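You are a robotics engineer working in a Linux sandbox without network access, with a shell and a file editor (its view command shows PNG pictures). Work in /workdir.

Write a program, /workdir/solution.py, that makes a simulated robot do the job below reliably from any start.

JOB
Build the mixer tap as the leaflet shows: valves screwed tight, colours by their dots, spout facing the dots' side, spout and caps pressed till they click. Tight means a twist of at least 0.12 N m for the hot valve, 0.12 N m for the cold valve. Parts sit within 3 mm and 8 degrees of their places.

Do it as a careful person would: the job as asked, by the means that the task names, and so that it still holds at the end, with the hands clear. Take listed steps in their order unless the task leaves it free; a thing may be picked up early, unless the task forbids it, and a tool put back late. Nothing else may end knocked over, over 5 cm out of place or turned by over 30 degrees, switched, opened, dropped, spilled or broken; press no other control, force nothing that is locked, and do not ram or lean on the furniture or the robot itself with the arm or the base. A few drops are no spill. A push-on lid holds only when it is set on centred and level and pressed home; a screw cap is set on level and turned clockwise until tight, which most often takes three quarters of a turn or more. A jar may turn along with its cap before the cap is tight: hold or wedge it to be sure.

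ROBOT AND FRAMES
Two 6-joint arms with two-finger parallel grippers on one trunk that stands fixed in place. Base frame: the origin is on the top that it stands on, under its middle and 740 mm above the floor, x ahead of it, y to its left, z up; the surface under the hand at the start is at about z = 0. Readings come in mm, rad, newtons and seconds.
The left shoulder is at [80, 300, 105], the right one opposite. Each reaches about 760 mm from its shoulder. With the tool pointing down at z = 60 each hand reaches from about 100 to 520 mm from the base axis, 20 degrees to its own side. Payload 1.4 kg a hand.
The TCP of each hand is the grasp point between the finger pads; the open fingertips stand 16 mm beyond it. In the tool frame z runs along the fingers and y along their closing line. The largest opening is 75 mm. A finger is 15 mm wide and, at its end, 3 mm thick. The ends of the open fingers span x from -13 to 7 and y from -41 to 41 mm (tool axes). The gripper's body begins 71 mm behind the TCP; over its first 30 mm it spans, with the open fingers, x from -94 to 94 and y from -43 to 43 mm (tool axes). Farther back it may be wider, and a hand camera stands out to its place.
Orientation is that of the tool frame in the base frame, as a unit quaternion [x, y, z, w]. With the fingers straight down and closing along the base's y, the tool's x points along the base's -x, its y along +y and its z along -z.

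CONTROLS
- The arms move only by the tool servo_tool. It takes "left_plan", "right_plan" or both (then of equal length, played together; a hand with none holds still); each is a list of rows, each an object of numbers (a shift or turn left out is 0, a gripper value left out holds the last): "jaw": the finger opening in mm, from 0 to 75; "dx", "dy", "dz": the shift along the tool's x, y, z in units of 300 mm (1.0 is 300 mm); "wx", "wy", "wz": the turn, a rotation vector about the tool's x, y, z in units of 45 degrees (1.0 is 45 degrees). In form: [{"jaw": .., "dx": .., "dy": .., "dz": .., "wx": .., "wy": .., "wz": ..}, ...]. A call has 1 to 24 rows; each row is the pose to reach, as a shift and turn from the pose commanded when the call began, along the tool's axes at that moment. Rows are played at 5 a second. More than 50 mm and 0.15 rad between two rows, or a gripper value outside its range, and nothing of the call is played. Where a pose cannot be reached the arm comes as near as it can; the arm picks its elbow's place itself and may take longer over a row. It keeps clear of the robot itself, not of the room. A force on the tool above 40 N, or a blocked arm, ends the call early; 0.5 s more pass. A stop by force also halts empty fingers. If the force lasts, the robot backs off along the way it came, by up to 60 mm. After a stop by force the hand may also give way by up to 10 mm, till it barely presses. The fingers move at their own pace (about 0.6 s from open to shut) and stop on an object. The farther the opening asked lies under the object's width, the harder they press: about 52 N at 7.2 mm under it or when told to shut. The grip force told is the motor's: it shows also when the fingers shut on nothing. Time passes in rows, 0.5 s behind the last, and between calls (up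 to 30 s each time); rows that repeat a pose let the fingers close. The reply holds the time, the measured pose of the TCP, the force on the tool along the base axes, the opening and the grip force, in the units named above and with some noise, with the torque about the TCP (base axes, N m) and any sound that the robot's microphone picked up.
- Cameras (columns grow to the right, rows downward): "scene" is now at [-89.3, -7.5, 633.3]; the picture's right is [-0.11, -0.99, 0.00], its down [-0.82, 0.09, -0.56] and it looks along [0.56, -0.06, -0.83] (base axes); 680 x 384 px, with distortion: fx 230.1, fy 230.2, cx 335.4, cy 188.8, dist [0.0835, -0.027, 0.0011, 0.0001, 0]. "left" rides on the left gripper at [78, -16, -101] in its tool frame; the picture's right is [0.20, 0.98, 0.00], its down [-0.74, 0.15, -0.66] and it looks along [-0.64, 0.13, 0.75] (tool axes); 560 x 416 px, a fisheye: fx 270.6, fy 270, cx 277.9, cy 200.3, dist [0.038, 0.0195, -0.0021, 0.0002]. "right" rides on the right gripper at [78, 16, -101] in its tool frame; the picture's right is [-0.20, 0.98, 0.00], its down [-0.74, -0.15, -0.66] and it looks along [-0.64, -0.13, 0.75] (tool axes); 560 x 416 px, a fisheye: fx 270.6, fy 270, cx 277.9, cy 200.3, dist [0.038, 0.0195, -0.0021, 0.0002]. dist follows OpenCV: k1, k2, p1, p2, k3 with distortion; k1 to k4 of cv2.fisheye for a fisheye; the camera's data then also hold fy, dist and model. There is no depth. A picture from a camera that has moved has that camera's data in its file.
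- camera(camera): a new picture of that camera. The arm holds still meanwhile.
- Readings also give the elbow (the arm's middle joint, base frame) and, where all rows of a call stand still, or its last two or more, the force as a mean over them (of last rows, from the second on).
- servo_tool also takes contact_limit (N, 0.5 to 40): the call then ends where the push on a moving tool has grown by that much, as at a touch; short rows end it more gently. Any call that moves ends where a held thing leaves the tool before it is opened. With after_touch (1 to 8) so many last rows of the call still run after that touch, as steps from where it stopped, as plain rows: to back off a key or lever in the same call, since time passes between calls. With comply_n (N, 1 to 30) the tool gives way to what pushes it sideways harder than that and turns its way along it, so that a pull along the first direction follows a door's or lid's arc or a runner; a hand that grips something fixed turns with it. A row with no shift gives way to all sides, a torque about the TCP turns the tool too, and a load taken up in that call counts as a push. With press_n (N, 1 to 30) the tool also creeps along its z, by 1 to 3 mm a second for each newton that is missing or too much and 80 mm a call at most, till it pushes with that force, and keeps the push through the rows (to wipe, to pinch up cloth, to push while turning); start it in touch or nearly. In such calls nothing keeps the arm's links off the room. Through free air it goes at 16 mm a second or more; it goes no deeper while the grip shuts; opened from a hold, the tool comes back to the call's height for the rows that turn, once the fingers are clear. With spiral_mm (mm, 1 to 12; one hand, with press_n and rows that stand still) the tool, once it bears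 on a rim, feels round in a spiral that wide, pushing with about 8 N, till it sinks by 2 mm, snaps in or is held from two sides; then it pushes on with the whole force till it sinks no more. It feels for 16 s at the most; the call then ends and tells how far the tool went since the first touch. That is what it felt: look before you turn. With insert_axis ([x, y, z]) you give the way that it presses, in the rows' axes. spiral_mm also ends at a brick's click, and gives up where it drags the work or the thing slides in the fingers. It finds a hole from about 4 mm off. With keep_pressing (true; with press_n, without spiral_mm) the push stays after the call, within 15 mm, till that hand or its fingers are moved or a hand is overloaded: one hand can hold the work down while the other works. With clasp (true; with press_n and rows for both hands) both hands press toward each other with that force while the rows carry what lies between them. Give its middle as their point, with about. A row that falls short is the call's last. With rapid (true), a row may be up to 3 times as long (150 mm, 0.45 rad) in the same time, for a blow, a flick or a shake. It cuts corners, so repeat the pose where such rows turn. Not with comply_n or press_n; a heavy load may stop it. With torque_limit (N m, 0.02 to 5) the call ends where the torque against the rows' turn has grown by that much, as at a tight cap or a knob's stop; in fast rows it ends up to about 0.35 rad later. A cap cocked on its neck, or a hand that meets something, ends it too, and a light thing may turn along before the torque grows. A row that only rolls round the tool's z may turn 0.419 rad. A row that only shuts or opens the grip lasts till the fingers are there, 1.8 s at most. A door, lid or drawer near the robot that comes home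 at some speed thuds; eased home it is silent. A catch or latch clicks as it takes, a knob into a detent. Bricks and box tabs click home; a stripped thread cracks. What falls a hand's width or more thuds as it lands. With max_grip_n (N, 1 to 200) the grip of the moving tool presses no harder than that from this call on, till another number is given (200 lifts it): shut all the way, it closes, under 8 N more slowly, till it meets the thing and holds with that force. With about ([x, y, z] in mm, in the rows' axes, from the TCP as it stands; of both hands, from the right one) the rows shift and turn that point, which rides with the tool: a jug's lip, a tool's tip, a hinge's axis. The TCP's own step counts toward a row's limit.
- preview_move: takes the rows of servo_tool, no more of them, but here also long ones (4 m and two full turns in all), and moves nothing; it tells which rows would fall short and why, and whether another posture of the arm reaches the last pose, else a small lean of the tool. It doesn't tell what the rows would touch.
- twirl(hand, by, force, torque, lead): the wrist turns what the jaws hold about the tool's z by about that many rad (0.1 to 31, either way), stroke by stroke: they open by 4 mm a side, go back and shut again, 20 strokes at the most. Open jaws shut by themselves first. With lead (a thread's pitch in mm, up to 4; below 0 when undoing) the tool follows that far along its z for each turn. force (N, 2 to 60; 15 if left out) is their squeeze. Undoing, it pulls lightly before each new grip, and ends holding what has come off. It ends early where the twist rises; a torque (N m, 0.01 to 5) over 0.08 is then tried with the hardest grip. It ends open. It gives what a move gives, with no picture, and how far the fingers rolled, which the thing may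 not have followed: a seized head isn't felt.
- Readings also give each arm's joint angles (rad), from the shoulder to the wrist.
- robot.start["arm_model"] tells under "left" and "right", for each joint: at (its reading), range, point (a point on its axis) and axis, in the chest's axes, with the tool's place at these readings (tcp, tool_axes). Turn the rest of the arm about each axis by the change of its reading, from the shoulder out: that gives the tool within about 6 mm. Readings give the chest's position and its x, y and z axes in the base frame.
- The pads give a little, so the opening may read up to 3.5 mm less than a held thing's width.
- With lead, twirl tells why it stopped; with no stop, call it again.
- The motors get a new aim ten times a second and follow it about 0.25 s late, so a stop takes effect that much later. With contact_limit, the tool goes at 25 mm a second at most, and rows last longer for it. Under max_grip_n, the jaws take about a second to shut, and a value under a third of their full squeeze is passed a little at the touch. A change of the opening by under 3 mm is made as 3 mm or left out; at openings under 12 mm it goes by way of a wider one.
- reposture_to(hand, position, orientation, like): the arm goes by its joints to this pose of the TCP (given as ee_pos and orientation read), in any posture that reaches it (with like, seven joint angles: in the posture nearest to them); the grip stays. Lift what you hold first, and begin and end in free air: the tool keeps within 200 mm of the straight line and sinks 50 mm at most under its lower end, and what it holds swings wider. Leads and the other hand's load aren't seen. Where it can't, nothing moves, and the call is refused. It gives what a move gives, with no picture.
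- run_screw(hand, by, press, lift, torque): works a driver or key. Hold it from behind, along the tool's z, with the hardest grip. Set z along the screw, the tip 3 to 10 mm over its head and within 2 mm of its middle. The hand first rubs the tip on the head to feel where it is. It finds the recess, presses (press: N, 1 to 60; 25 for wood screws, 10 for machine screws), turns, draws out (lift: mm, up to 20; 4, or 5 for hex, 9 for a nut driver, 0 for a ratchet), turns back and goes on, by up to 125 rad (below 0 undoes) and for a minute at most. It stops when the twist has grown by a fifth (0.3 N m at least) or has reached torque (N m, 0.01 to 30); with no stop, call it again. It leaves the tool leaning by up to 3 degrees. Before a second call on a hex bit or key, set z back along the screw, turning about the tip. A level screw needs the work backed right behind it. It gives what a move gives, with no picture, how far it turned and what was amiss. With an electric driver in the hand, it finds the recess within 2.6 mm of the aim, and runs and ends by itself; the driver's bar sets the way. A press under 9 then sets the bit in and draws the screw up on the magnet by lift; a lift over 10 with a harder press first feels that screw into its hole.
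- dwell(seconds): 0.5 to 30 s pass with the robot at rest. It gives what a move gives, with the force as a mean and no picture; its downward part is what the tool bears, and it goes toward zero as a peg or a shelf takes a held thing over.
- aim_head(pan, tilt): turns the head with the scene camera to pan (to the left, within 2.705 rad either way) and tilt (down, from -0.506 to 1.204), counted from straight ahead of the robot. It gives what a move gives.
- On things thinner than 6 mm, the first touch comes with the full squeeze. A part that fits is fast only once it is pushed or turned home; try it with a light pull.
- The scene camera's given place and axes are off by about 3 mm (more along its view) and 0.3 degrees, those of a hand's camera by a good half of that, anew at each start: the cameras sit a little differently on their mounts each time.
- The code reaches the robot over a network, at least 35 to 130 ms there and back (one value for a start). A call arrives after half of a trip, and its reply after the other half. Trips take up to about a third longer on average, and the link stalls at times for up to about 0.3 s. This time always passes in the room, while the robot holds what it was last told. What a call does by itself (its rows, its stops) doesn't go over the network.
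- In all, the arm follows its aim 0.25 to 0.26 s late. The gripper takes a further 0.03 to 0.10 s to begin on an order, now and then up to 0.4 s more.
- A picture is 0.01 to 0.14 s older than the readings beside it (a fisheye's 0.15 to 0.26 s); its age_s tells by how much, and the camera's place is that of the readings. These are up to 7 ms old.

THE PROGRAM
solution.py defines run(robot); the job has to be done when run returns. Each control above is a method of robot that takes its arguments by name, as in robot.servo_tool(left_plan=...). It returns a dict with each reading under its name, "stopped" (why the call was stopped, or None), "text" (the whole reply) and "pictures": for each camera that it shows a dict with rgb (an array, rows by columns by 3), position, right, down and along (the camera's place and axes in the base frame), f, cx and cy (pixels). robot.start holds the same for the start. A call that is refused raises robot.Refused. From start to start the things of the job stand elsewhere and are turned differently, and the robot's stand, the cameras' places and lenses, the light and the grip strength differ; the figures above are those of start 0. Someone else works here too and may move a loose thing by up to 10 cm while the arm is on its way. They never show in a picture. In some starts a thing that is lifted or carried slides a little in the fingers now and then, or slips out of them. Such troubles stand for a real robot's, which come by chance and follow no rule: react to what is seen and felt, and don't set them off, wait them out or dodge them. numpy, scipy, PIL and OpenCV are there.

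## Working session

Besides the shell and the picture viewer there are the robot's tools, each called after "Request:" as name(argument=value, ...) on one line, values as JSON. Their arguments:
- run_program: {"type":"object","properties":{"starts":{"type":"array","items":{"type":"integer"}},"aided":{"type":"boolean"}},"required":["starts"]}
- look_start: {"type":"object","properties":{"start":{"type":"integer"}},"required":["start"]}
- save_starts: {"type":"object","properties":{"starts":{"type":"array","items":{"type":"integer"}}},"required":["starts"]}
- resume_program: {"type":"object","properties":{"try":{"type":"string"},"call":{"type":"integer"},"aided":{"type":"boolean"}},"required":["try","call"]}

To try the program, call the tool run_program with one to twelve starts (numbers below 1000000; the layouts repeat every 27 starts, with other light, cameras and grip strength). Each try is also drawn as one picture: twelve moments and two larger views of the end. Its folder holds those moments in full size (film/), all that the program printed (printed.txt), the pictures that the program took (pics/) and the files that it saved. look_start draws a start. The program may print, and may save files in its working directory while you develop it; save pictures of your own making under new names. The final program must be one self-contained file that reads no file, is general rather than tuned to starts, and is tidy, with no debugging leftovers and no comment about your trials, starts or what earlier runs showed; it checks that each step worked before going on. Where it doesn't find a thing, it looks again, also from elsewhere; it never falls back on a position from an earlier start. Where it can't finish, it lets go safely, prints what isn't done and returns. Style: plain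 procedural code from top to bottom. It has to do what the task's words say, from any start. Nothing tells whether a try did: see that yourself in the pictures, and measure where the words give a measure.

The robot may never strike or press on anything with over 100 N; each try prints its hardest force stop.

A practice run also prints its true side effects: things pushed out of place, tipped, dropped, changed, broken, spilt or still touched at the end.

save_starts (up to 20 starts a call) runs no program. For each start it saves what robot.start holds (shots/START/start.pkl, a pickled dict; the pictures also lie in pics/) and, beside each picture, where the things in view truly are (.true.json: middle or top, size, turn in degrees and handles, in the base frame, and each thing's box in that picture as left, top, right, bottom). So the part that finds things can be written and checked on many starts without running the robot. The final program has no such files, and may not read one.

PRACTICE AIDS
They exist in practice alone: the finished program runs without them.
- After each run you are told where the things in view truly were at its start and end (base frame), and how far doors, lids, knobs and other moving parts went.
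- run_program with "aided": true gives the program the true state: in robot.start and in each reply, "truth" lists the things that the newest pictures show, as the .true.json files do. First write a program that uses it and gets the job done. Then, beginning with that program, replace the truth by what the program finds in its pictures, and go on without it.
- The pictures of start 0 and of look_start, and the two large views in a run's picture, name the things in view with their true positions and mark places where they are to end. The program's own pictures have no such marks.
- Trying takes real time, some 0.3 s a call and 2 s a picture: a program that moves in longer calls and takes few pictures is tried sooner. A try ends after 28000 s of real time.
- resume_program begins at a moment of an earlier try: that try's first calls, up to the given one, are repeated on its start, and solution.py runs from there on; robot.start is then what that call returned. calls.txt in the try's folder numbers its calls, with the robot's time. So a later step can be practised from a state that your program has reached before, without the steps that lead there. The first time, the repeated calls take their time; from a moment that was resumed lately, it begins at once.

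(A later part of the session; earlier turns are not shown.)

```bash
cd /workdir; cat src/a_kin.py src/b_space.py
```

```text
"""Builds the mixer tap: valves, covers, cross handles, caps, spout. Lengths in mm, angles in rad."""
import cv2
import numpy as np
from scipy.optimize import least_squares
from scipy.spatial.transform import Rotation

UP = np.array([0.0, 0.0, 1.0])
FLAT = np.array([1.0, 1.0, 0.0])
SIDE = {"left": 1.0, "right": -1.0}
OTHER = {"left": "right", "right": "left"}

# Per hand: calibration, commanded pose, camera mount, the part it holds and postures it could not get to.
ARM = {hand: dict(fix=np.zeros(15), calibrated=False, aim=None, mount=None, held=None, barred=[]) for hand in SIDE}
# The robot, its newest readings, and what is known of the table.
NOW = {}
WORLD = dict(board=None, board_guess=None, board_views=[], edges=None, fixtures={}, parts=[], cells=[], spots=[], unseen=[], clutter=55.0)


# ------------------------------------------------------------------ geometry

def unit(v):
    v = np.asarray(v, float)
    return v / (np.linalg.norm(v, axis=-1, keepdims=True) + 1e-12)


def length(v):
    return np.linalg.norm(v, axis=-1)


def rot(axis, angle):
    """Rotation matrices about a coordinate axis."""
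    angle = np.asarray(angle, float)
    i, j = (axis + 1) % 3, (axis + 2) % 3
    R = np.zeros(angle.shape + (3, 3))
    R[..., axis, axis] = 1
    R[..., i, i] = R[..., j, j] = np.cos(angle)
    R[..., j, i] = np.sin(angle)
    R[..., i, j] = -np.sin(angle)
    return R


def turn(vector):
    return Rotation.from_rotvec(vector).as_matrix()


def turn_vector(R):
    return Rotation.from_matrix(R).as_rotvec()


def turn_onto(a, b):
    """The shortest rotation that takes direction a onto direction b."""
    axis = np.cross(unit(a), unit(b))
    return turn(unit(axis + 1e-9) * np.arctan2(length(axis), unit(a) @ unit(b)))


def yaw_of(R):
    return np.arctan2(R[1, 0] - R[0, 1], R[0, 0] + R[1, 1])


def tilt_of(R):
    return np.arccos(np.clip(R[2, 2], -1, 1))


def tool_axes(yaw, pitch):
    """Fingers down, then leaned toward the heading yaw by pitch; they close across that heading."""
    return rot(2, yaw) @ rot(1, -np.asarray(pitch)) @ np.diag([-1.0, 1.0, -1.0])


def chain(a, b):
    """Poses are (position, axes). Returns pose b, given in the frame of pose a, in a's outer frame."""
    return a[0] + (a[1] @ b[0][..., None])[..., 0], a[1] @ b[1]


def inverse(a):
    R = np.swapaxes(a[1], -1, -2)
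    return -(R @ a[0][..., None])[..., 0], R


def shifted(pose, shift):
    return pose[0] + shift, pose[1]


# ------------------------------------------------------------------ arm kinematics

UPPER, FORE, FORE_BEND, WRIST, HAND, CRANK = 264.0, 252.24, 0.2402, 73.9, 166.4, 43.8
JOINT_LOW = np.array([-2.583, -1.536, 0.035, -1.536, 0.035, -2.059])
JOINT_HIGH = np.array([3.019, 2.059, 3.054, 1.536, 3.107, 2.059])
HOME = np.array([0.0, 0.43, 1.27, np.pi - 1.7, np.pi / 2, 0.0])


def arm_foot(hand):
    return np.array([60.0, 300.0 * SIDE[hand], 0.0])


def forward(hand, q):
    """The tool pose as the motors read it, and the points along the arm."""
    s = SIDE[hand]
    swing = rot(2, -s * q[..., 0])
    shoulder = arm_foot(hand) + 105 * UP + 20 * swing[..., 0]
    elbow = shoulder + UPPER * (swing @ rot(1, q[..., 1]))[..., 2]
    wrist = elbow + FORE * (swing @ rot(1, q[..., 1] + q[..., 2] - FORE_BEND))[..., 2]
    link = swing @ rot(1, q[..., 1] + q[..., 2] + q[..., 3])
    knuckle = wrist + WRIST * link[..., 2]
    R = link @ rot(0, -s * (q[..., 4] - np.pi / 2)) @ rot(2, -s * q[..., 5])
    return (knuckle + HAND * R[..., 2] + CRANK * R[..., 0], R), (shoulder, elbow, wrist, knuckle, link)


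def backward(hand, pose):
    """Joint angles for a pose, and how far the elbow is from being stretched out."""
    s = SIDE[hand]
    p, R = pose
    c = p - HAND * R[..., 2] - CRANK * R[..., 0] - arm_foot(hand) - 105 * UP
    swing = np.arctan2(c[..., 1], c[..., 0])
    M = rot(2, -swing) @ R
    pitch = np.arctan2(M[..., 0, 2], M[..., 2, 2]) % (2 * np.pi)
    out = np.hypot(c[..., 0], c[..., 1]) - 20 - WRIST * np.sin(pitch)
    high = c[..., 2] - WRIST * np.cos(pitch)
    cosine = (out ** 2 + high ** 2 - UPPER ** 2 - FORE ** 2) / (2 * UPPER * FORE)
    bend = np.arccos(np.clip(cosine, -1, 1))
    lift = np.arctan2(out, high) - np.arctan2(FORE * np.sin(bend), UPPER + FORE * np.cos(bend))
    q = [-s * swing, lift, bend + FORE_BEND, pitch - lift - bend - FORE_BEND,
         np.pi / 2 + s * np.arcsin(np.clip(M[..., 1, 2], -1, 1)), -s * np.arctan2(M[..., 1, 0], M[..., 1, 1])]
    return np.stack(q, -1), np.where(cosine > 1, 1 - cosine, bend / 2) - 0.04


def true_pose(hand, q, fix=None):
    """Where the tool really is at these joint readings. fix: joint offsets, arm shift, camera shift and turn."""
    fix = ARM[hand]["fix"] if fix is None else fix
    return shifted(forward(hand, q + fix[:6])[0], fix[6:9])


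def joints_for(hand, pose):
    """Joint readings that put the real tool at a pose, and the room left to the nearest limit."""
    fix = ARM[hand]["fix"]
    real, slack = backward(hand, shifted(pose, -fix[6:9]))
    q = real - fix[:6]
    return q, np.minimum(joint_room(hand, q), slack)


def joint_room(hand, q):
    real = q + ARM[hand]["fix"][:6]
    room = np.minimum(np.minimum(q, real) - JOINT_LOW, JOINT_HIGH - np.maximum(q, real)).min(-1) - 0.01
    return np.minimum(room, (q[..., 2] - FORE_BEND) / 2 - 0.04)


def true_camera(hand, q, fix=None):
    fix = ARM[hand]["fix"] if fix is None else fix
    return chain(chain(true_pose(hand, q, fix), ARM[hand]["mount"]), (fix[9:12], turn(fix[12:15])))


def read_pose(hand):
    return np.array(NOW[hand + "_ee_pos"], float), Rotation.from_quat(NOW[hand + "_orientation"]).as_matrix()


def joints(hand):
    return backward(hand, read_pose(hand))[0]


def tool_pose(hand):
    return true_pose(hand, joints(hand))


def opening(hand):
    return NOW[hand + "_grip_width"]


# ------------------------------------------------------------------ shapes

# A part's frame has its origin under its foot and z along its axis. The spout's outlet lies toward -y.
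# The board's frame has x from the red dot to the blue one, and the dots toward -y.
SOCKET_X = {"hot": -75.0, "cold": 75.0, None: 0.0}
SOCKET_TOP = 61.0
STEPS = [(kind, side) for kind in ("valve", "cover", "handle", "cap") for side in ("hot", "cold")] + [("spout", None)]
SEAT_Z = {"valve": 42.0, "cover": 62.0, "handle": 88.5, "cap": 105.5, "spout": 43.0}
STEM_TOP = 112.0
BLOCK_HOLES = (-40.0, 40.0)
HOLE_FLOOR = 7.0
SPOUT_ARC = np.array([[0, 45 * np.cos(a) - 45, 104.7 + 45 * np.sin(a)] for a in np.linspace(0, np.pi, 19)])
SPOUT_LINE = np.vstack([[0, 0, 35], SPOUT_ARC[::3], [0, -90, 76]])


def solid(centre, half, R=np.eye(3), radius=0.0):
    """A box, grown by a radius across its z: also an upright cylinder."""
    return np.asarray(centre, float), np.asarray(half, float), R, float(radius)


def rod(a, b, radius):
    a, b = np.asarray(a, float), np.asarray(b, float)
    return solid((a + b) / 2, [0, 0, length(b - a) / 2], turn_onto(UP, b - a), radius)


def column(low, high, radius, x=0.0, y=0.0):
    return solid([x, y, (low + high) / 2], [0, 0, (high - low) / 2], radius=radius)


def moved(solids, pose):
    return [(pose[0] + pose[1] @ c, half, pose[1] @ R, radius) for c, half, R, radius in solids]


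def solid_distance(shape, P):
    centre, half, R, radius = shape
    q = np.abs((P - centre) @ R) - half
    x, y, z = q[..., 0], q[..., 1], q[..., 2]
    across = np.hypot(np.maximum(x, 0), np.maximum(y, 0)) + np.minimum(np.maximum(x, y), 0) - radius
    return np.hypot(np.maximum(across, 0), np.maximum(z, 0)) + np.minimum(np.maximum(across, z), 0)


SOLIDS = {
    "valve": [column(0, 19, 9), column(19, 34, 12), column(34, 46, 6.5), column(46, 70, 3.2)],
    "cover": [column(0, 18, 18.5), column(18, 26, 14)],
    "handle": [column(0, 17, 11), rod([-29, 0, 8.5], [29, 0, 8.5], 6), rod([0, -29, 8.5], [0, 29, 8.5], 6)],
    "cap": [column(0, 12.5, 9.5)],
    "spout": [column(0, 18, 10), column(18, 35, 16)] + [rod(a, b, 10) for a, b in zip(SPOUT_LINE, SPOUT_LINE[1:])],
    "board": [solid([0, 0, 7.5], [134.5, 54.4, 7.5]), solid([0, 0, 25.5], [100, 26, 10.5])]
             + [column(30, SOCKET_TOP, 19, x) for x in SOCKET_X.values()],
    "block": [solid([0, 0, 13], [75, 30, 13])],
    "stand": [solid([0, 0, 13], [35, 30, 13]), solid([0, -68, 3], [19.5, 39, 3]), column(0, 82, 8, 0, -90)],
    "leaflet": [solid([0, -24, 130], [210, 10, 150], rot(0, -0.468)), solid([0, 25, 50], [210, 72, 50]),
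                solid([0, 35, 160], [210, 42, 70])],
    "wall": [solid([0, 300, 400], [2000, 300, 600])],
}
# Balls (x, y, z, radius) that fill a part while it is carried.
BALLS = {
    "valve": np.array([[0, 0, z, r] for z, r in ((6, 9), (14, 9), (26, 12), (40, 7), (52, 5), (65, 5))], float),
    "cover": np.array([[x, y, 11, 11] for x, y in ((8, 0), (-8, 0), (0, 8), (0, -8))] + [[0, 0, 14, 13]], float),
    "handle": np.array([[x, y, 8.5, 8] for x, y in ((0, 0), (22, 0), (-22, 0), (0, 22), (0, -22))], float),
    "cap": np.array([[x, y, 6, 6] for x, y in ((4, 0), (-4, 0), (0, 4), (0, -4))], float),
    "spout": np.array([[0, 0, 9, 10], [0, 0, 26, 16], [0, 0, 55, 11], [0, 0, 80, 11], [0, -90, 85, 12]]
                      + [[*p, 12] for p in SPOUT_LINE[1:-1]], float),
}
POST = [column(0, 35, 50), column(0, 110, 38), rod([-3, 0, 100], [-180, 0, 640], 22)]
FINGER = np.array([(x, r, z, r) for z, r, back, count in (
    (14.5, 1.5, -11, 4), (9, 2, -18, 5), (2, 2.5, -25, 5), (-6, 3.5, -33, 5), (-15, 5, -42, 4), (-26, 7, -54, 4),
    (-38, 10, -74, 4), (-52, 14, -99, 4)) for x in np.linspace(5 - r, back + r, count)])
ARM_RADII = np.array([39.0] * 5 + [37.0] * 5 + [45.0, 37.0, 37.0, 37.0])


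def tool_balls(hand, jaw):
    """Balls that fill the fingers, the gripper's body and the camera, in the tool frame."""
    finger, s = FINGER + [0, jaw / 2, 0, 0], SIDE[hand]
    body = [(x, y, -72, 12) for x in (-90, -65, -37, -9) for y in (-39, -13, 13, 39)]
    body += [(-44, 0, z, 31) for z in (-100, -125, -150, -175)] + [(-86, 0, -95, 18), (85, -17 * s, -105, 18)]
    body += [(85 - d, -17 * s * (1 - d / 130), -105 - 0.15 * d, 7) for d in (22, 36, 50, 64, 78, 92)]
    return np.vstack([finger, finger * [1, -1, 1, 1], body])


def arm_balls(hand, q):
    fix = ARM[hand]["fix"]
    pose, (shoulder, elbow, wrist, knuckle, link) = forward(hand, q + fix[:6])
    knee = wrist - 245 * (link @ rot(1, -q[..., 3]))[..., 2]
    points = [shoulder + t * (elbow - shoulder) for t in (0.2, 0.4, 0.6, 0.8, 1)]
    points += [knee + t * (wrist - knee) for t in (0, 0.2, 0.4, 0.6, 0.8, 1)]
    points += [wrist + 35 * link[..., 2], knuckle - 55 * link[..., 0], knuckle - 78 * link[..., 0]]
    share = np.linspace(0, 1, len(points))[:, None]
    return shifted(pose, fix[6:9]), np.stack(points, -2) + share * fix[6:9]


def arm_mount(hand):
    return [column(0, 150, 68, *arm_foot(hand)[:2]), solid(arm_foot(hand), [48, 118, 62])]


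def arm_solids(hand, q):
    (p, R), A = arm_balls(hand, q)
    tool = [solid([-46, 0, -90], [54, 62, 106]), rod([0, 0, -115], [104, -17 * SIDE[hand], -105], 22)]
    return ([rod(A[0], A[4], 40), rod(A[5], A[10], 42), rod(A[10], A[13], 45)] + moved(tool, (p, R))
            + [solid(a, [0, 0, 40], radius=40) for a in A[[4, 5, 10, 13]]])


def table_solids(*without):
    """The fixtures and every part that is not in a hand, less the parts and fixtures' poses named."""
    things = [(name.split()[0], pose, pose) for name, pose in WORLD["fixtures"].items()]
    things += [(part["kind"], part["pose"], part) for part in WORLD["parts"] if part["pose"]]
    return [s for kind, pose, thing in things if not any(thing is w for w in without) for s in moved(SOLIDS[kind], pose)]


def obstacles(hand, *without, other=None):
    other = joints(OTHER[hand]) if other is None else other
    return table_solids(*without) + POST + arm_mount(OTHER[hand]) + arm_solids(OTHER[hand], other)


def load_balls(kind, in_hand):
    balls = BALLS[kind].copy()
    balls[:, :3] = in_hand[0] + balls[:, :3] @ in_hand[1].T
    return balls


def clearance(hand, q, jaw, solids, load=None, slack=0.01, on_table=False):
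    """The tool's height over the table, and the arm's least gap to all else. slack widens the tool far from the TCP."""
    (p, R), arm = arm_balls(hand, np.atleast_2d(q))
    balls = tool_balls(hand, jaw)
    fingers, count = 2 * len(FINGER), len(balls)
    if load is not None:
        balls = np.vstack([balls, load])
    tool = p[:, None] + balls[:, :3] @ R.transpose(0, 2, 1)
    tool_radii = balls[:, 3] + slack * length(balls[:, :3])
    P, radii = np.concatenate([tool, arm], 1), np.r_[tool_radii, ARM_RADII]
    gap = P[..., 2] - radii
    if on_table:
        gap[:, :fingers] += 4
    height = gap[:, :len(balls)].min(1)
    gap[:, :len(balls)] = 999
    low, high = P.min(1) - 70, P.max(1) + 70
    for shape in solids:
        extent = np.abs(shape[2]) @ (shape[1] + shape[3] * FLAT)
        near = np.nonzero(((low < shape[0] + extent) & (high > shape[0] - extent)).all(1))[0]
        if len(near):
            gap[near] = np.minimum(gap[near], solid_distance(shape, P[near]) - radii)
    gaps = [gap.min(1), (solid_distance(POST[2], arm[:, 10:]) - ARM_RADII[10:] - 25).min(1)]
    gaps += [(solid_distance(shape, tool) - tool_radii).min(1) for shape in arm_mount(hand)]
    rest = np.r_[fingers + 16:len(balls), 0, fingers - 1, fingers:count - 11:3]
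    gaps += [(length(tool[:, rest, None] - arm[:, None, :8]) - tool_radii[rest, None] - ARM_RADII[:8]).min((1, 2))]
    return np.c_[height, np.min(gaps, 0)]


# ------------------------------------------------------------------ paths through free air

LEVERS = np.array([600, 550, 450, 260, 200, 130.0])
RANDOM = np.random.default_rng(1)


def joint_line(a, b):
    count = int(np.ceil(np.abs((b - a) * LEVERS).sum() / 20)) + 1
    return a + np.linspace(0, 1, count + 1)[:, None] * (b - a)


def plan_path(hand, start, goal, jaw, solids, load, margin, slack):
    """Corners of a joint path that keeps the margin, or near its ends what gap the ends have. Two random trees."""
    ends = np.array([start, goal])
    end_gaps = clearance(hand, ends, jaw, solids, load, slack)

    def free(Q):
        near_ends = (end_gaps - 1.5 + length((Q[:, None] - ends) * LEVERS)[..., None] * [0.3, 0.12]).min(1)
        return (clearance(hand, Q, jaw, solids, load, slack) >= np.minimum([margin + WORLD["clutter"], margin], near_ends)).all(1)

    def joined(a, b):
        Q = joint_line(a, b)
        return free(Q[2::5]).all() and free(Q).all() if len(Q) > 12 else free(Q).all()

    def grow(tree, toward, limit):
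        i = np.argmin(length((np.array(tree[0]) - toward) * LEVERS))
        Q = joint_line(tree[0][i], toward)
        good = free(Q[:limit])
        count = len(good) if good.all() else np.argmin(good) - 1
        if count < 2:
            return False, None
        tree[0].append(Q[count - 1])
        tree[1].append(i)
        return count == len(Q), Q[count - 1]

    if joined(start, goal):
        return [start, goal]
    low, high = np.maximum(JOINT_LOW + 0.1, ends.min(0) - 0.9), np.minimum(JOINT_HIGH - 0.1, ends.max(0) + 0.9)
    low[2] = max(low[2], FORE_BEND + 0.2)
    trees = [([start], [-1]), ([goal], [-1])]
    for step in range(700):
        tree, other = trees[step % 2], trees[1 - step % 2]
        nearby = tree[0][RANDOM.integers(len(tree[0]))] + RANDOM.normal(0, 0.2, 6)
        new = grow(tree, RANDOM.uniform(low, high) if step % 3 else np.clip(nearby, low, high), 25)[1]
        if new is not None and grow(other, new, None)[0]:
            break
    else:
        return None
    halves = []
    for nodes, parents in trees:
        i, half = len(nodes) - 1, []
        while i >= 0:
            half.append(nodes[i])
            i = parents[i]
        halves.append(half)
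    path = halves[0][::-1] + halves[1][1:]
    for _ in range(30):
        if len(path) > 2:
            i, j = np.sort(RANDOM.choice(len(path) - 1, 2, replace=False))
            a, b = (path[k] + RANDOM.random() * (path[k + 1] - path[k]) for k in (i, j))
            if joined(a, b):
                path = path[:i + 1] + [a, b] + path[j + 1:]
    corners, i = [start], 0
    while i < len(path) - 1:
        i = next((j for j in range(len(path) - 1, i + 1, -1) if joined(path[i], path[j])), i + 1)
        corners.append(path[i])
    return corners
```

```bash
cd /workdir; cat src/c_plan.py src/d_move.py
```

```text
# ------------------------------------------------------------------ choosing grasps

PAD = np.array([-3.0, 0.0, 7.0])
BACK_OFF = 45.0
YAWS = np.radians(np.arange(-180, 180, 15.0))
# How far a part is lifted when picked, and where its foot hovers before it goes in.
LIFT = {"valve": 32.0, "cover": 20.0, "handle": 20.0, "cap": 20.0, "spout": 30.0}
ENTRY_Z = {"valve": SOCKET_TOP, "cover": STEM_TOP, "handle": STEM_TOP, "cap": STEM_TOP, "spout": SOCKET_TOP}
HOVER = 7.0
PAST = {"valve": 55.0, "cover": 65.0, "handle": 92.0, "cap": 109.0, "spout": 56.0}
LYING = np.radians(8)
# A part is dragged with the fingertips set on its top, this far along its axis.
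CROWN = {"valve": 28.0, "cover": 26.0, "handle": 17.0, "cap": 12.5}
SYMMETRY = {"valve": YAWS, "cover": YAWS, "cap": YAWS, "handle": YAWS[::6], "spout": np.zeros(1)}


def working_hands():
    return [hand for hand in SIDE if ARM[hand]["calibrated"]]


def rate(hand, poses, jaw, solids, load=None, on_table=False):
    """A score for each tool pose from the room in its joints and around it; far below zero where it won't do."""
    q, room = joints_for(hand, poses)
    score = np.full(room.shape, -99.0)
    reached = room > 0.012
    for barred in ARM[hand]["barred"]:
        reached &= length((q - barred) * LEVERS) > 45
    if reached.any():
        gap = clearance(hand, q[reached], jaw, solids, load, on_table=on_table).min(1)
        merit = 1.5 * np.sqrt(np.minimum(room[reached], 0.25) / 0.25) + 1.5 * np.sqrt(np.clip(gap / 10, 0, 1))
        score[reached] = np.where(gap > 1.0, merit - 3, -99)
    return score


def backed(poses, distance):
    return poses[0] - distance * poses[1][..., 2], poses[1]


def some(poses, index):
    return poses[0][index], poses[1][index]


def around(points, axes, floor):
    """Tool poses that have these points between the pads, as deep as the fingertips allow above the floor."""
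    p = points - axes @ PAD
    lowest = p[..., 2] + np.minimum(-11 * axes[..., 2, 0], 5 * axes[..., 2, 0]) + 16 * axes[..., 2, 2]
    back = np.maximum(floor - lowest, 0) / np.maximum(-axes[..., 2, 2], 0.3)
    return p - back[..., None] * axes[..., 2], axes


def grasp_families(kind, rough):
    """Rows of: turns about the part's axis, height on it, lean, width, opening, skew and how well the grip is liked.

    Rough grasps serve only to shift a part on the table. A skewed one turns a lying valve as the fingers shut."""
    leans = (-25, -15, 0, 10, 20, 30, 38, 44, 47, 50, 53)
    if kind == "valve" and rough:
        return [(YAWS, z, sign * lean, width, jaw + abs(skew) / 3, skew, -abs(lean - 100) / 100 - abs(skew) / 30 - cost)
                for z, width, jaw, cost in ((27.5, 24, 42, 0), (27.5, 24, 32, 0.5), (9, 18, 32, 0.6), (52, 10, 24, 1))
                for lean in (55, 75, 98, 120, 135, 143) for sign in (-1, 1) for skew in (-45, -25, 0, 25, 45)]
    if kind == "valve":
        return [(YAWS, 27.5, lean, 24, jaw, 0, -min(abs(lean), 60) / 100 - cost) for jaw, cost in ((42, 0), (33, 0.5))
                for lean in (*range(-75, -50, 3), *range(-45, 61, 15), *range(66, 80, 3))]
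    if kind == "handle":
        return [(YAWS[first::6], 8.5, lean, width, jaw, 0, -abs(lean - 20) / 50 - cost)
                for first, width, jaw, cost in ((0, 57, 75, 0), (3, 30, 48, 1.2)) for lean in leans]
    if kind == "spout":
        return [([yaw], z, lean, 18, 36, 0, -z / 80 - abs(abs(lean) - 60) / 60)
                for z in (48, 65, 85) for yaw in YAWS for lean in (-90, -75, -60, -45, 30, 45, 60, 75, 90)]
    z, width = (6, 37) if kind == "cover" else (4, 19)
    return [(YAWS, z + high, lean, width, width + spare, 0, -abs(lean - 20) / 50 - high / 8 - (spare < 18) / 2)
            for lean in leans for spare in (18, 10) for high in (0, 8 if kind == "cover" else 3)]


def picks(hand, part, pose, solids, rough=False):
    """The best way to take the part at this pose, for each family of grasps that has one."""
    kind = part["kind"]
    families = grasp_families(kind, rough and tilt_of(pose[1]) > 0.5)
    family = np.concatenate([[i] * len(row[0]) for i, row in enumerate(families)])
    z, lean, width, jaw, skew, merit = np.array([row[1:] for row in families])[family].T
    points = pose[0] + z[:, None] * pose[1][:, 2]
    gripped = rot(2, np.radians(skew)) @ pose[1]
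    axes = gripped @ tool_axes(np.concatenate([row[0] for row in families]), np.radians(lean))
    tools = around(points, axes, pose[0][2] + 22 if kind == "valve" and tilt_of(pose[1]) < 0.5 else 2.0)
    askew = np.abs(axes[:, 2, 1])
    score = np.where((axes[:, 2, 2] < 0.02) & (askew < (0.55 if rough else 0.3)), merit - 2 * askew, -99)
    score[joints_for(hand, shifted(tools, LIFT[kind] * UP))[1] < 0.012] = -99
    solids = solids + moved(SOLIDS[kind], pose)
    for size in set(jaw):
        for distance in (0, BACK_OFF, 18):
            k = np.nonzero((score > -50) & (jaw == size))[0]
            rating = rate(hand, backed(some(tools, k), distance), size, solids, on_table=True)
            score[k] += np.where(rating < -50, -99, rating * (0.6 if distance == 0 else 0.2))
    found = []
    for i in set(family[score > -50]):
        k = np.argmax(np.where(family == i, score, -999))
        in_hand = chain(inverse(some(tools, k)), (points[k] - z[k] * gripped[k, :, 2], gripped[k]))
        found.append(dict(hand=hand, tool=some(tools, k), in_hand=in_hand, width=width[k], jaw=jaw[k], score=score[k]))
    return sorted(found, key=lambda pick: -pick["score"])


def rate_places(hand, kind, in_hand, width, poses, rise, solids, on_table=False):
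    """Scores for setting a held part down at these poses from the height rise, and for letting go there."""
    tools = chain(poses, inverse(in_hand))
    score = rate(hand, shifted(tools, rise * UP), width, solids, load_balls(kind, in_hand))
    for way, share in ((tools, 0.7), (backed(tools, 25), 0.1)):
        k = score > -50
        rating = rate(hand, some(way, k), width + 12, solids, on_table=on_table)
        score[k] += np.where(rating < -50, -99, rating * share)
    return score


def seat_poses(kind, side):
    """All poses of a part at its place on the board. A valve first rests on top of its thread."""
    turns = SYMMETRY[kind]
    return chain(WORLD["board"], (np.tile([SOCKET_X[side], 0, SEAT_Z[kind] + 5 * (kind == "valve")], (len(turns), 1)), rot(2, turns)))


def best_seat(hand, kind, side, in_hand, width, solids):
    seats = seat_poses(kind, side)
    score = rate_places(hand, kind, in_hand, width, seats, ENTRY_Z[kind] + HOVER + 3 - seats[0][0, 2], solids)
    return score.max(), some(seats, score.argmax())


def direct_plan(part, pose, side):
    """The best pick, with either hand, from which the part can go straight to its seat."""
    best = None
    for hand in working_hands():
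        solids = obstacles(hand, part, other=PARK)
        for pick in picks(hand, part, pose, solids):
            if best and pick["score"] < best["score"]:
                break
            score, seat = best_seat(hand, part["kind"], side, pick["in_hand"], pick["width"], solids)
            if score > -50 and (not best or score + pick["score"] > best["score"]):
                best = dict(pick, score=score + pick["score"], seat=seat)
    return best


def spot_poses(kind, pose):
    """A part, now at rest at this pose, set on every bare spot of the table at every turn."""
    foot, axes = pose
    gaps = np.min([solid_distance(shape, WORLD["spots"] + 10 * UP) for shape in table_solids() + POST], 0)
    spots, height = WORLD["spots"][gaps > 50], np.zeros(3)
    if kind == "valve":
        level = tool_axes(np.arctan2(*axes[1::-1, 2]), 0)[:, 0] * -np.cos(LYING) - UP * np.sin(LYING)
        axes, height = turn_onto(axes[:, 2], level) @ axes, 11.7 * UP
    turned = np.tile(rot(2, YAWS) @ axes, (len(spots), 1, 1))
    return np.repeat(spots, len(YAWS), 0) + height - turned[:, :, 2] * 30 * (kind == "valve"), turned


def detour_plan(part, side):
    """A pick and a bare spot of the table from which the part can then go straight to its seat."""
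    kind, foot = part["kind"], part["pose"][0]
    poses = spot_poses(kind, part["pose"])
    turned = poses[1]
    handy = {}
    for hand in SIDE:
        heading = -turned[:, :, 2] if kind == "valve" else poses[0] - arm_foot(hand)
        lean = np.radians(45 if kind == "valve" else 20)
        room = joints_for(hand, (poses[0] + 15 * UP, tool_axes(np.arctan2(heading[:, 1], heading[:, 0]), lean)))[1]
        handy[hand] = np.clip(room, 0, 0.25) * 4
    options = []
    for hand in working_hands():
        solids = obstacles(hand, part, other=PARK)
        for pick in picks(hand, part, part["pose"], solids, rough=True)[:6:2]:
            k = np.nonzero(np.maximum(*handy.values()) > 0.3)[0]
            score = pick["score"] + rate_places(hand, kind, pick["in_hand"], pick["width"], some(poses, k), 30, solids, True)
            score -= length(poses[0][k] - foot) / 600
            options += [(value, i, pick) for value, i in zip(score, k) if value > -50]
    best = None
    for hand in SIDE:
        options.sort(key=lambda option: -option[0] - handy[hand][option[1]] - RANDOM.random())
        for value, i, pick in options[:30]:
            onward = direct_plan(part, some(poses, i), side)
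            if onward and (not best or value + onward["score"] > best["score"]):
                best = dict(pick, score=value + onward["score"], spot=some(poses, i))
    return best


def drag_shifts(part):
    """Shifts along which a part can slide over the table, and how much handier each would leave it."""
    balls, shifts = load_balls(part["kind"], part["pose"]), np.vstack([circle(r, 0, 24) for r in (20, 45, 80, 120)])
    P = balls[:, :3] + np.linspace(0, 1, 13)[:, None, None, None] * shifts[:, None]
    solids = table_solids(part) + POST + arm_mount("left") + arm_mount("right")
    gap = (np.min([solid_distance(shape, P) for shape in solids], 0) - balls[:, 3]).min(2)
    out = np.min([length(P.mean(2) - arm_foot(hand)) for hand in working_hands()], 0)
    handy = np.minimum(gap, 45) / 20 - np.maximum(out - 430, 0) / 60
    free = (gap >= np.minimum(gap[0] - 0.5, 8)).all(0) & on_table(P[-1].mean(1), 70)
    return shifts[free], (handy[-1] - handy[0])[free]


def drag_plan(part, count=4000):
    """A way to set the fingertips on top of a part and draw it to where it is easier to take. They straddle a valve."""
    kind, (foot, axes), best = part["kind"], part["pose"], None
    jaw, top = 13 * (kind == "valve"), foot + CROWN[kind] * axes[:, 2] + 10 * UP * (kind == "valve")
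    tips = patch([-10, 4], [-jaw / 2 - 1.5, jaw / 2 + 1.5], 16)
    shifts, gains = drag_shifts(part)
    for hand in working_hands() if len(shifts) else ():
        solids, way = obstacles(hand, part, other=PARK), top - arm_foot(hand)
        lean = RANDOM.uniform(0, 1.2, count)
        R = tool_axes(np.arctan2(way[1], way[0]) + RANDOM.normal(0, 0.5, count), lean) @ rot(2, RANDOM.uniform(-2.3, 2.3, count))
        corners = tips @ R.transpose(0, 2, 1)
        weights = np.exp(-corners[..., 2:] / 1.5)
        tools = top - (corners * weights).sum(1) / weights.sum(1), R
        askew = length(np.cross(R[..., 1], np.cross(UP, axes[:, 2]))) * (kind == "valve")
        score = rate(hand, shifted(tools, -2 * UP), jaw, solids) - lean - 2 * askew
        for rise, share in ((5, 0), (26, 0.3)):
            k = np.nonzero(score > -50)[0]
            rating = rate(hand, shifted(some(tools, k), rise * UP), jaw, solids + moved(SOLIDS[kind], part["pose"]))
            score[k] += np.where(rating < -50, -99, rating * share)
        for k in np.argsort(-score - RANDOM.random(count))[:min(25, (score > -50).sum())]:
            ends = [rate(hand, (tools[0][k] + t * shifts, np.tile(R[k], (len(shifts), 1, 1))), jaw, solids) for t in (0.3, 0.6, 1)]
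            value = score[k] + 2 * gains + 0.3 * np.min(ends, 0)
            if value.max() > (best["score"] if best else -20):
                best = dict(hand=hand, tool=some(tools, k), jaw=jaw, score=value.max(), shift=shifts[value.argmax()], gain=gains[value.argmax()])
    return best if best and best["gain"] > 0.3 or count > 50000 else drag_plan(part, 5 * count) or best


# ------------------------------------------------------------------ moving

PARK = np.array([0.0, -0.2, 0.8, 0.0, np.pi / 2, 0.0])


def call(name, **arguments):
    try:
        reply = getattr(NOW["robot"], name)(**arguments)
    except NOW["robot"].Refused as refusal:
        reply = dict(stopped="refused", text=str(refusal))
    NOW.update(reply)
    return reply


def send(hand, readings, jaw=None, fresh=False, **options):
    """Plays poses given as the motors would read them. True if no row was stopped or fell short.

    In free air a fresh start from the measured pose takes out the droop; in touch the command is followed on."""
    arm = ARM[hand]
    if fresh or arm["aim"] is None:
        arm["aim"] = read_pose(hand)
    for first in range(0, len(readings), 24):
        rows = []
        for pose in readings[first:first + 24]:
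            shift, R = chain(inverse(arm["aim"]), pose)
            values = np.r_[shift / 300, turn_vector(R) / (np.pi / 4)]
            rows.append(dict(zip(("dx", "dy", "dz", "wx", "wy", "wz"), values.tolist())))
            if jaw is not None:
                rows[-1]["jaw"] = float(np.clip(jaw, 0, 75))
        reply = call("servo_tool", **{hand + "_plan": rows}, **options)
        NOW["heard"] = NOW.get("heard", "") + reply["text"]
        if reply["stopped"] or "out of reach" in reply["text"]:
            arm["aim"] = None
            return False
        arm["aim"] = pose
    return True


def as_read(hand, pose):
    return forward(hand, joints_for(hand, pose)[0])[0]


def between(a, b, step, hold):
    """Poses on the straight way from a to b, with b repeated."""
    vector = turn_vector(a[1].T @ b[1])
    count = int(max(length(b[0] - a[0]) / step, length(vector) / 0.1)) + 1
    shares = np.r_[np.arange(1, count + 1) / count, np.ones(hold)]
    return [(a[0] + t * (b[0] - a[0]), a[1] @ turn(t * vector)) for t in shares]


def slide(hand, pose, step=12.0, hold=2, jaw=None, fresh=False, **options):
    """Takes the real tool to a pose in a straight line."""
    start = read_pose(hand) if fresh or ARM[hand]["aim"] is None else ARM[hand]["aim"]
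    return send(hand, between(start, as_read(hand, pose), step, hold), jaw, fresh, **options)


def nudge(hand, shift, step=4.0, **options):
    """Shifts the commanded pose, whatever the tool bears on."""
    start = ARM[hand]["aim"] or read_pose(hand)
    return send(hand, between(start, shifted(start, shift), step, 1), **options)


def bear_down(hand, force, shift):
    """Keeps up a downward push while the tool slowly makes this shift."""
    start = ARM[hand]["aim"] or read_pose(hand)
    rows = [shifted(start, share * shift) for share in np.arange(1, 9) / 8]
    return send(hand, rows, press_n=force, insert_axis=(read_pose(hand)[1].T @ -UP).tolist())


def settle(hand, pose, within=0.5):
    """Moves to a near pose in free air, and again while the soft joints leave the tool off it."""
    for _ in range(3):
        if not slide(hand, pose, fresh=True):
            return False
        if length(tool_pose(hand)[0] - pose[0]) < within:
            break
    return True


def follow(hand, corners, jaw=None):
    readings = []
    for a, b in zip(corners, corners[1:]):
        for count in range(1, 400):
            P, R = forward(hand, a + np.linspace(0, 1, count + 1)[:, None] * (b - a))[0]
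            if length(np.diff(P, axis=0)).max() < 32 and length(turn_vector(R[:-1].transpose(0, 2, 1) @ R[1:])).max() < 0.11:
                break
        readings += list(zip(P[1:], R[1:])) + [(P[-1], R[-1])]
    return send(hand, readings + readings[-1:], jaw, fresh=True)


def travel(hand, goal, jaw=None):
    """Takes the arm to these joint readings by a way that is clear of everything. False if it didn't get there."""
    arm = ARM[hand]
    held = arm["held"]
    load = held and load_balls(held["kind"], held["in_hand"])
    margin, slack = (20, 0.02) if arm["calibrated"] else (35, 0.08)
    for share in (1, 1, 0.5):
        start = joints(hand)
        path = plan_path(hand, start, goal, max(jaw or 0, opening(hand)), obstacles(hand), load, margin * share, slack)
        if path and follow(hand, path, jaw):
            return True
        if path and NOW["stopped"] and "out of reach" not in NOW["text"]:
            return False
    arm["barred"].append(goal)
    return False


def reach(hand, pose, jaw=None):
    q, room = joints_for(hand, pose)
    return room > 0 and travel(hand, q, jaw)


def set_jaw(hand, jaw, force=200):
    call("servo_tool", **{hand + "_plan": [{"jaw": float(np.clip(jaw, 0, 75))}] * 3}, max_grip_n=force)
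    return opening(hand)


def park(hand):
    return length((joints(hand) - PARK) * LEVERS) < 40 or travel(hand, PARK)


def raise_arm(hand):
    """Stands the arm upright over its foot. It keeps within the room it takes up at the start, so this needs no map."""
    start = joints(hand)
    lifted = np.r_[start[0], PARK[1:3], start[3:]]
    follow(hand, [start, lifted, np.r_[start[0], PARK[1:]], PARK])
```

```bash
cd /workdir; cat src/j_find.py src/k_handle.py
```

```text
# ------------------------------------------------------------------ finding the loose parts

MIDDLE_Z = {"valve": 35.0, "cover": 13.0, "handle": 8.5, "cap": 6.0, "spout": 60.0}
LEAST_SHARE = {"valve": 0.36, "cover": 0.38, "handle": 0.45, "cap": 0.6, "spout": 0.3}
CLOSE = 310.0
VALVE_SECTION = np.array([(1, 8.75), (10, 8.75), (20, 12.5), (34, 10.7), (46, 6.5), (52, 3), (58, 3), (64, 3), (69, 3)])


def middle(kind, pose):
    return pose[0] + MIDDLE_Z[kind] * pose[1][:, 2]


def loose_parts(kind=None, side=None):
    return [part for part in WORLD["parts"] if part["pose"] and not part["seated"]
            and kind in (None, part["kind"]) and (side is None or part["side"] in (None, side))]


def low_parts():
    return [part for part in loose_parts() if part["kind"] != "spout"]


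def forget(part):
    WORLD["parts"] = [other for other in WORLD["parts"] if other is not part]


def lying_valve(place):
    """A valve at rest with its middle over a place: on the table, or leaning on a fixture under one end."""
    along, radius = VALVE_SECTION.T
    P = place[0] + (along - 35)[:, None] * place[1][:, 0] + 3 * UP
    low = [shape for shape in table_solids(*WORLD["parts"]) if shape[0][2] < 14]
    z = radius + np.max([(solid_distance(shape, P) < 0) * 2 * shape[0][2] for shape in low], 0)
    lines = [np.polyfit(along[[i, j]], z[[i, j]], 1) for i in range(3) for j in range(3, len(z))]
    line = max(lines, key=lambda line: np.polyval(line, 26))
    axes = place[1] @ rot(1, np.arccos(np.clip(line[0], -0.7, 0.7)))
    return place[0] + np.polyval(line, 35) * UP - 35 * axes[:, 2], axes


def valve_side(picture, pose):
    """Hot or cold by the colour of a valve's collar; None if neither shows."""
    P = pose[0] + np.vstack([circle(4.8, z, 8) for z in (38, 42, 46)]) @ pose[1].T
    red, blue = (evidence([picture], P, colour).mean() for colour in ("red", "blue"))
    return None if max(red, blue) < -0.55 else "hot" if red > blue else "cold"


def in_view(picture, P, far):
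    """Which points the picture shows from no farther than this and not at a flat angle."""
    way = picture["eye"] - P
    seen = usable(picture, project(picture, P)) & (length(way) < far) & (unit(way)[:, 2] > 0.25)
    seen[seen] = ~hidden(picture["eye"], P[seen], table_solids(*low_parts()) + POST + arm_mount(picture["camera"])[:1])
    return seen


def well_shown(picture, kind, pose, far):
    P = load_balls(kind, pose)[:, :3]
    return usable(picture, project(picture, P)).mean() > 0.7 and in_view(picture, P, far).mean() > 0.4


def guesses(picture):
    """Kinds, sides and poses of what may be parts in a picture."""
    solids = table_solids(*low_parts(), *(WORLD["fixtures"][name] for name in WORLD["fixtures"] if "wall" in name))
    bare = cover_solids(picture, solids + held_solids(picture) + PLATES + POST[:2], 1.0)
    centre = (picture["eye"] + 130 * picture["axes"][:, 2]) * FLAT
    found = []
    if "block" in WORLD["fixtures"]:
        found += [("valve", None, chain(WORLD["fixtures"]["block"], (np.array([x, 0, HOLE_FLOOR]), np.eye(3)))) for x in BLOCK_HOLES]
    for name in ("hot valve", "cold valve", "handle", "cover", "hot cap", "cold cap"):
        side, kind = name.split() if " " in name else (None, name)
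        for score, place in locate([bare], name, centre, 330, 2.5, count=3 if side else 5):
            if score > 0.25 and kind == "valve":
                place = locate([bare], name, place[0], 6, 1, yaw_of(place[1]) + np.radians(np.arange(-12, 13, 2)))[0][1]
                found += [(kind, side, lying_valve((place[0], rot(2, aside) @ place[1]))) for aside in (-0.1, 0, 0.1)]
            elif score > 0.25:
                found.append((kind, side, place))
    return [guess for guess in found if well_shown(picture, guess[0], guess[2], 450)]


def has_bore(picture, pose):
    """Whether a cover's top shows as a dark hole with a lighter rim all round."""
    hole, rim = (sample(picture["image"], project(picture, pose[0] + circle(r, z, 12) @ pose[1].T)).mean(1) for r, z in ((3.5, 26), (9.5, 25)))
    return np.percentile(rim, 10) > 0.25 + 1.5 * np.percentile(hole, 70)


def recognise(picture):
    """The loose parts whose outlines a picture from a hand shows."""
    others, fits, found = table_solids(*low_parts()) + held_solids(picture), [], []
    for kind, side, pose in guesses(picture):
        fit = seek_outline(picture, kind, side, pose, doubt(pose, middle(kind, pose), [4, 4, 1], [1, 1, 5]), others, 6, 2)
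        if kind == "valve":
            side = valve_side(picture, fit["pose"])
        if (fit["share"] > LEAST_SHARE[kind] and fit["support"] > 22 and (kind != "valve" or side)
                and (kind != "cover" or has_bore(picture, fit["pose"]))):
            fits.append((kind, side, fit))
    for kind, side, fit in sorted(fits, key=lambda row: -row[2]["merit"] - {"valve": 30, "cover": 20}.get(row[0], 0)):
        centre = middle(kind, fit["pose"])
        if all(solid_distance(shape, centre) > 6 for part in found for shape in moved(SOLIDS[part["kind"]], part["pose"])):
            found.append(dict(kind=kind, side=side, pose=fit["pose"], seated=False, range=length(centre - picture["eye"]), share=fit["share"]))
    return found


def nearest_turn(kind, pose, like):
    """Of the poses in which a part looks the same, the one turned most like another."""
    axes = pose[1] @ rot(2, SYMMETRY[kind])
    return pose[0], axes[np.argmax((axes * like[1]).sum((1, 2)))]


def note_parts(picture):
    """Brings what is known of the loose parts up to date."""
    shown = []
    for new in recognise(picture):
        centre = middle(new["kind"], new["pose"])
        same = [part for part in loose_parts(new["kind"], new["side"]) if length(middle(part["kind"], part["pose"]) - centre) < 25]
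        if not same:
            WORLD["parts"].append(new)
        elif new["range"] < max(same[0]["range"], 230):
            same[0].update(new, pose=nearest_turn(new["kind"], new["pose"], same[0]["pose"]))
        shown.append(same[0] if same else new)
    for part in low_parts():
        P = middle(part["kind"], part["pose"]) + circle(5, 0, 6)
        if not any(part is other for other in shown) and in_view(picture, P, 400).all() and evidence([picture], P, "table").mean() > 0.6:
            forget(part)
    corners = (WORLD["unseen"][:, None] + circle(30, 8, 4)).reshape(-1, 3)
    WORLD["unseen"] = WORLD["unseen"][~in_view(picture, corners, 360).reshape(-1, 4).all(1)]


def note_fixtures(picture):
    """Looks for the valve block if it is still missing, and measures it and the spout's stand from nearby."""
    fixtures = WORLD["fixtures"]
    if "block" not in fixtures:
        find_fixture(without([picture], "board", "stand", "leaflet"), "block", YAWS[:7:6], 0.6)
    for name in {"block", "stand"} & set(fixtures):
        pose = fixtures[name]
        distance = length(pose[0] - picture["eye"])
        if distance < max(WORLD.get(name + " range", 450), 240) and in_view(picture, pose[0] + circle(26, 28, 8), 450).mean() > 0.5:
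            others = table_solids(pose) + held_solids(picture)
            fit = seek_outline(picture, name, None, pose, doubt(pose, pose[0], [6, 6, 1.5], [0.3, 0.3, 1.5]), others, 14)
            if fit["share"] > 0.5 and fit["support"] > 25:
                fixtures[name], WORLD[name + " range"] = (fit["pose"][0], rot(2, yaw_of(fit["pose"][1]))), distance
    for spout in loose_parts("spout"):
        if spout["in_stand"]:
            spout["pose"] = shifted(fixtures["stand"], HOLE_FLOOR * UP)


def take_note(picture):
    note_fixtures(picture)
    note_parts(picture)
    return picture


def look_at(target, near, far, *without):
    """A picture of a point from whichever free hand gets a view of it, or None."""
    for hand in sorted(SIDE, key=lambda hand: length(target - arm_foot(hand))):
        if ARM[hand]["calibrated"] and not ARM[hand]["held"] and park(OTHER[hand]):
            q, score = view_options(hand, target, near, far, *without)
            if any(travel(hand, q[k], 75) for k in np.argsort(-score)[:2]):
                return take_note(photograph(hand))
    return None


def inspect(part):
    """Looks at a part from close by, and forgets it if it isn't there."""
    target = middle(part["kind"], part["pose"])
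    for near, far in ((150, 240), (200, CLOSE - 10)):
        part["range"] = 999
        look_at(target, near, far, part)
        if part["range"] < CLOSE or not any(part is other for other in WORLD["parts"]):
            return
    forget(part)


def search_again(centre):
    """Counts the whole table as unseen, to be searched outward from a point."""
    cells = WORLD["cells"]
    free = np.min([solid_distance(shape, cells + 10 * UP) for shape in table_solids(*WORLD["parts"]) + POST], 0) > 0
    near = np.min([length(cells - arm_foot(hand)) for hand in SIDE], 0) < 800
    WORLD["unseen"] = cells[free & near][np.argsort(length(cells[free & near] - centre))]


def find_parts(kind, side, count):
    """Loose parts of a kind, each seen from close by. Searches the table till there are that many."""
    while True:
        sure = [part for part in loose_parts(kind, side) if part["range"] < CLOSE]
        unsure = [part for part in loose_parts(kind, side) if part["range"] >= CLOSE]
        if len(sure) >= count or not (unsure or len(WORLD["unseen"])):
            return sure
        if unsure:
            inspect(min(unsure, key=lambda part: part["range"]))
        else:
            cell, WORLD["unseen"] = WORLD["unseen"][0], WORLD["unseen"][1:]
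            if not look_at(cell, 240, 330):
                WORLD["unseen"] = WORLD["unseen"][length(WORLD["unseen"] - cell) > 75]


def survey_parts():
    """Calibrates both arms on the board, then finds every part. False if neither arm could be calibrated."""
    WORLD["parts"].append(dict(kind="spout", side=None, pose=shifted(WORLD["fixtures"]["stand"], HOLE_FLOOR * UP),
                               seated=False, in_stand=True, range=0))
    pictures = []
    for hand in SIDE:
        park(OTHER[hand])
        pictures += calibrate(hand)
    pictures = [picture for picture in pictures if ARM[picture["camera"]]["calibrated"]]
    search_again(WORLD["board"][0])
    for note in (place_camera, note_fixtures, note_parts):
        for picture in pictures:
            note(picture)
    if pictures:
        for kind, side in dict.fromkeys((kind, side if kind in ("valve", "cap") else None) for kind, side in STEPS):
            find_parts(kind, side, 2 if kind in ("cover", "handle") else 1)
    WORLD["clutter"] = 26.0
    return bool(pictures)


# ------------------------------------------------------------------ taking up and letting go

GRIP = {"valve": 30, "cover": 30, "handle": 30, "cap": 30, "spout": 200}
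PRESS = 4


def refit(picture, part):
    """Measures a loose part anew where it is expected. False if it doesn't show there."""
    kind, pose = part["kind"], part["pose"]
    if part.get("in_stand"):
        cov, reach = doubt(pose, pose[0], [1.5, 1.5, 0.3], [0.5, 0.5, 1.5]), 6
    else:
        cov, reach = doubt(pose, middle(kind, pose), [6, 6, 2], [1, 1, 5]), 20
    fit = seek_outline(picture, kind, part["side"], pose, cov, table_solids(part), reach, 4)
    if fit["share"] > LEAST_SHARE[kind] and fit["support"] > 15:
        part["pose"] = fit["pose"]
        return True
    return False


def measure_held(picture):
    """Measures how the held part sits in the fingers, allowing for a slide if it isn't where it was."""
    hand = picture["camera"]
    held, tool = ARM[hand]["held"], true_pose(hand, picture["q"])
    pose = chain(tool, held["gripped"])
    for scale, reach in ((1, 8), (3, 24)):
        cov = doubt(pose, tool[0] + tool[1] @ PAD, [2 * scale, 0.6, 2 * scale], [1.5, 2.5 * scale, 1.5], tool[1])
        fit = seek_outline(picture, held["kind"], held["side"], pose, cov, table_solids(), reach)
        if fit["share"] > LEAST_SHARE[held["kind"]] and fit["strain"] < 16:
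            held["in_hand"] = chain(inverse(tool), fit["pose"])
            if scale > 1:
                held["gripped"] = held["in_hand"]
            return True
    return False


def holding(hand):
    """Whether the part is still between the fingers. If it isn't, it will be searched for under the hand."""
    held = ARM[hand]["held"]
    if held and set_jaw(hand, 0, GRIP[held["kind"]]) < 3:
        ARM[hand]["held"] = None
        forget(held)
        search_again(tool_pose(hand)[0] * FLAT)
    return ARM[hand]["held"] is not None


def still_there(part, hand):
    """Looks once more before a part is touched, and measures it anew if it shows well enough for that."""
    picture, before = photograph(hand), part["pose"]
    note_fixtures(picture)
    there = not in_view(picture, load_balls(part["kind"], before)[:, :3], 400).mean() > 0.45 or refit(picture, part)
    found = part["pose"]
    note_parts(picture)
    if there:
        part["pose"] = found
    else:
        part["range"] = 999
        search_again(before[0])
    return there and any(part is other for other in WORLD["parts"])


def pick_up(part, plan):
    """Goes near a part, looks again, and takes it if it is still there. True when it is in the hand."""
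    hand, kind, planned = plan["hand"], part["kind"], part["pose"]
    if not (park(OTHER[hand]) and reach(hand, backed(plan["tool"], BACK_OFF), plan["jaw"]) and still_there(part, hand)):
        return False
    found = part["pose"]
    tool = chain(found, chain(inverse(planned), plan["tool"]))
    q, room = joints_for(hand, tool)
    if (length(tool[0] - plan["tool"][0]) > 14 or length(turn_vector(found[1] @ planned[1].T)) > 0.25 or room < 0
            or clearance(hand, q, plan["jaw"], obstacles(hand))[0, 1] < -1):
        return False
    if settle(hand, backed(tool, 22), 1) and settle(hand, tool, 1):
        if plan["width"] - 6 < set_jaw(hand, 0, GRIP[kind]) < plan["width"] + 4:
            part.update(pose=None, in_hand=plan["in_hand"], gripped=plan["in_hand"], width=plan["width"], in_stand=False)
            ARM[hand]["held"] = part
            slide(hand, shifted(tool, LIFT[kind] * UP), step=6)
            if holding(hand):
                measure_held(photograph(hand))
            return ARM[hand]["held"] is not None
    ARM[hand]["barred"].append(q)
    set_jaw(hand, plan["jaw"])
    slide(hand, backed(tool, BACK_OFF), fresh=True)
    part["range"] = 999
    return False


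def drag(part, plan):
    """Goes near a part, looks again, bears lightly on its top with the fingertips and draws it along."""
    hand, planned = plan["hand"], part["pose"]
    if not (park(OTHER[hand]) and reach(hand, shifted(plan["tool"], 26 * UP), plan["jaw"]) and still_there(part, hand)):
        return
    shift = middle(part["kind"], part["pose"]) - middle(part["kind"], planned)
    tool = shifted(plan["tool"], shift)
    if length(shift) < 12 and settle(hand, shifted(tool, 8 * UP), 1):
        lower(hand, tool)
        going, steps = bear_down(hand, PRESS, np.zeros(3)), int(length(plan["shift"]) / 24) + 1
        for _ in range(steps):
            going = going and tool_pose(hand)[0][2] > tool[0][2] - 9 and bear_down(hand, PRESS, plan["shift"] / steps)
        part["pose"] = shifted(part["pose"], (tool_pose(hand)[0] - tool[0]) * FLAT)
    nudge(hand, 15 * UP, 8)
    slide(hand, shifted(tool_pose(hand), 15 * UP), fresh=True)
    part["range"] = 999


def let_go(hand, pose):
    """Opens the fingers and draws them back from the part, which now lies at this pose."""
    part, tool = ARM[hand]["held"], tool_pose(hand)
    set_jaw(hand, min(opening(hand) + 14, part["width"] + 12))
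    ARM[hand]["held"] = None
    part["pose"] = pose
    slide(hand, backed(tool, 25), step=8, fresh=True)


def lower(hand, pose, guided=False):
    """Lowers the tool to a pose in short steps; False if it is held up. Unless guided, it is steered at each step."""
    lag = 0
    while lag < 3.5:
        above = tool_pose(hand)[0][2] - pose[0][2]
        if above < 0.6:
            return True
        step = min(above, 5 if guided else 3)
        if not (nudge(hand, -step * UP) if guided else slide(hand, shifted(pose, (above - step) * UP), fresh=True)):
            return False
        lag = max(0, lag + step - above + tool_pose(hand)[0][2] - pose[0][2])
    return False


def put_down(hand, spot):
    """Lays the held part on a spot of the table."""
    part = ARM[hand]["held"]
    tool = chain(spot, inverse(part["gripped"]))
    if not (reach(hand, shifted(tool, 30 * UP)) and holding(hand)):
        return False
    picture = photograph(hand)
    measure_held(picture)
    note_parts(picture)
    balls = load_balls(part["kind"], chain(tool, part["in_hand"]))
    if min((solid_distance(shape, balls[:, :3]) - balls[:, 3]).min() for shape in table_solids()) < 8:
        return False
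    tool = shifted(tool, (0.5 - (balls[:, 2] - balls[:, 3]).min() * (part["kind"] == "valve")
                          - chain(tool, part["in_hand"])[0][2] * (part["kind"] != "valve")) * UP)
    settle(hand, shifted(tool, 8 * UP), 2)
    lower(hand, tool)
    let_go(hand, spot)
    part["range"] = 999
    return True


def set_aside(hand):
    """Lays the held part on the nearest bare spot where it can be let go, as it lay when it was taken."""
    for _ in range(4):
        if not holding(hand):
            return
        part = ARM[hand]["held"]
        poses = spot_poses(part["kind"], part["lay"])
        score = rate_places(hand, part["kind"], part["gripped"], part["width"], poses, 30, obstacles(hand), True)
        score -= length(poses[0] - tool_pose(hand)[0]) / 300 + RANDOM.random(len(score)) / 3
        if score.max() > -50 and put_down(hand, some(poses, score.argmax())):
            return
```

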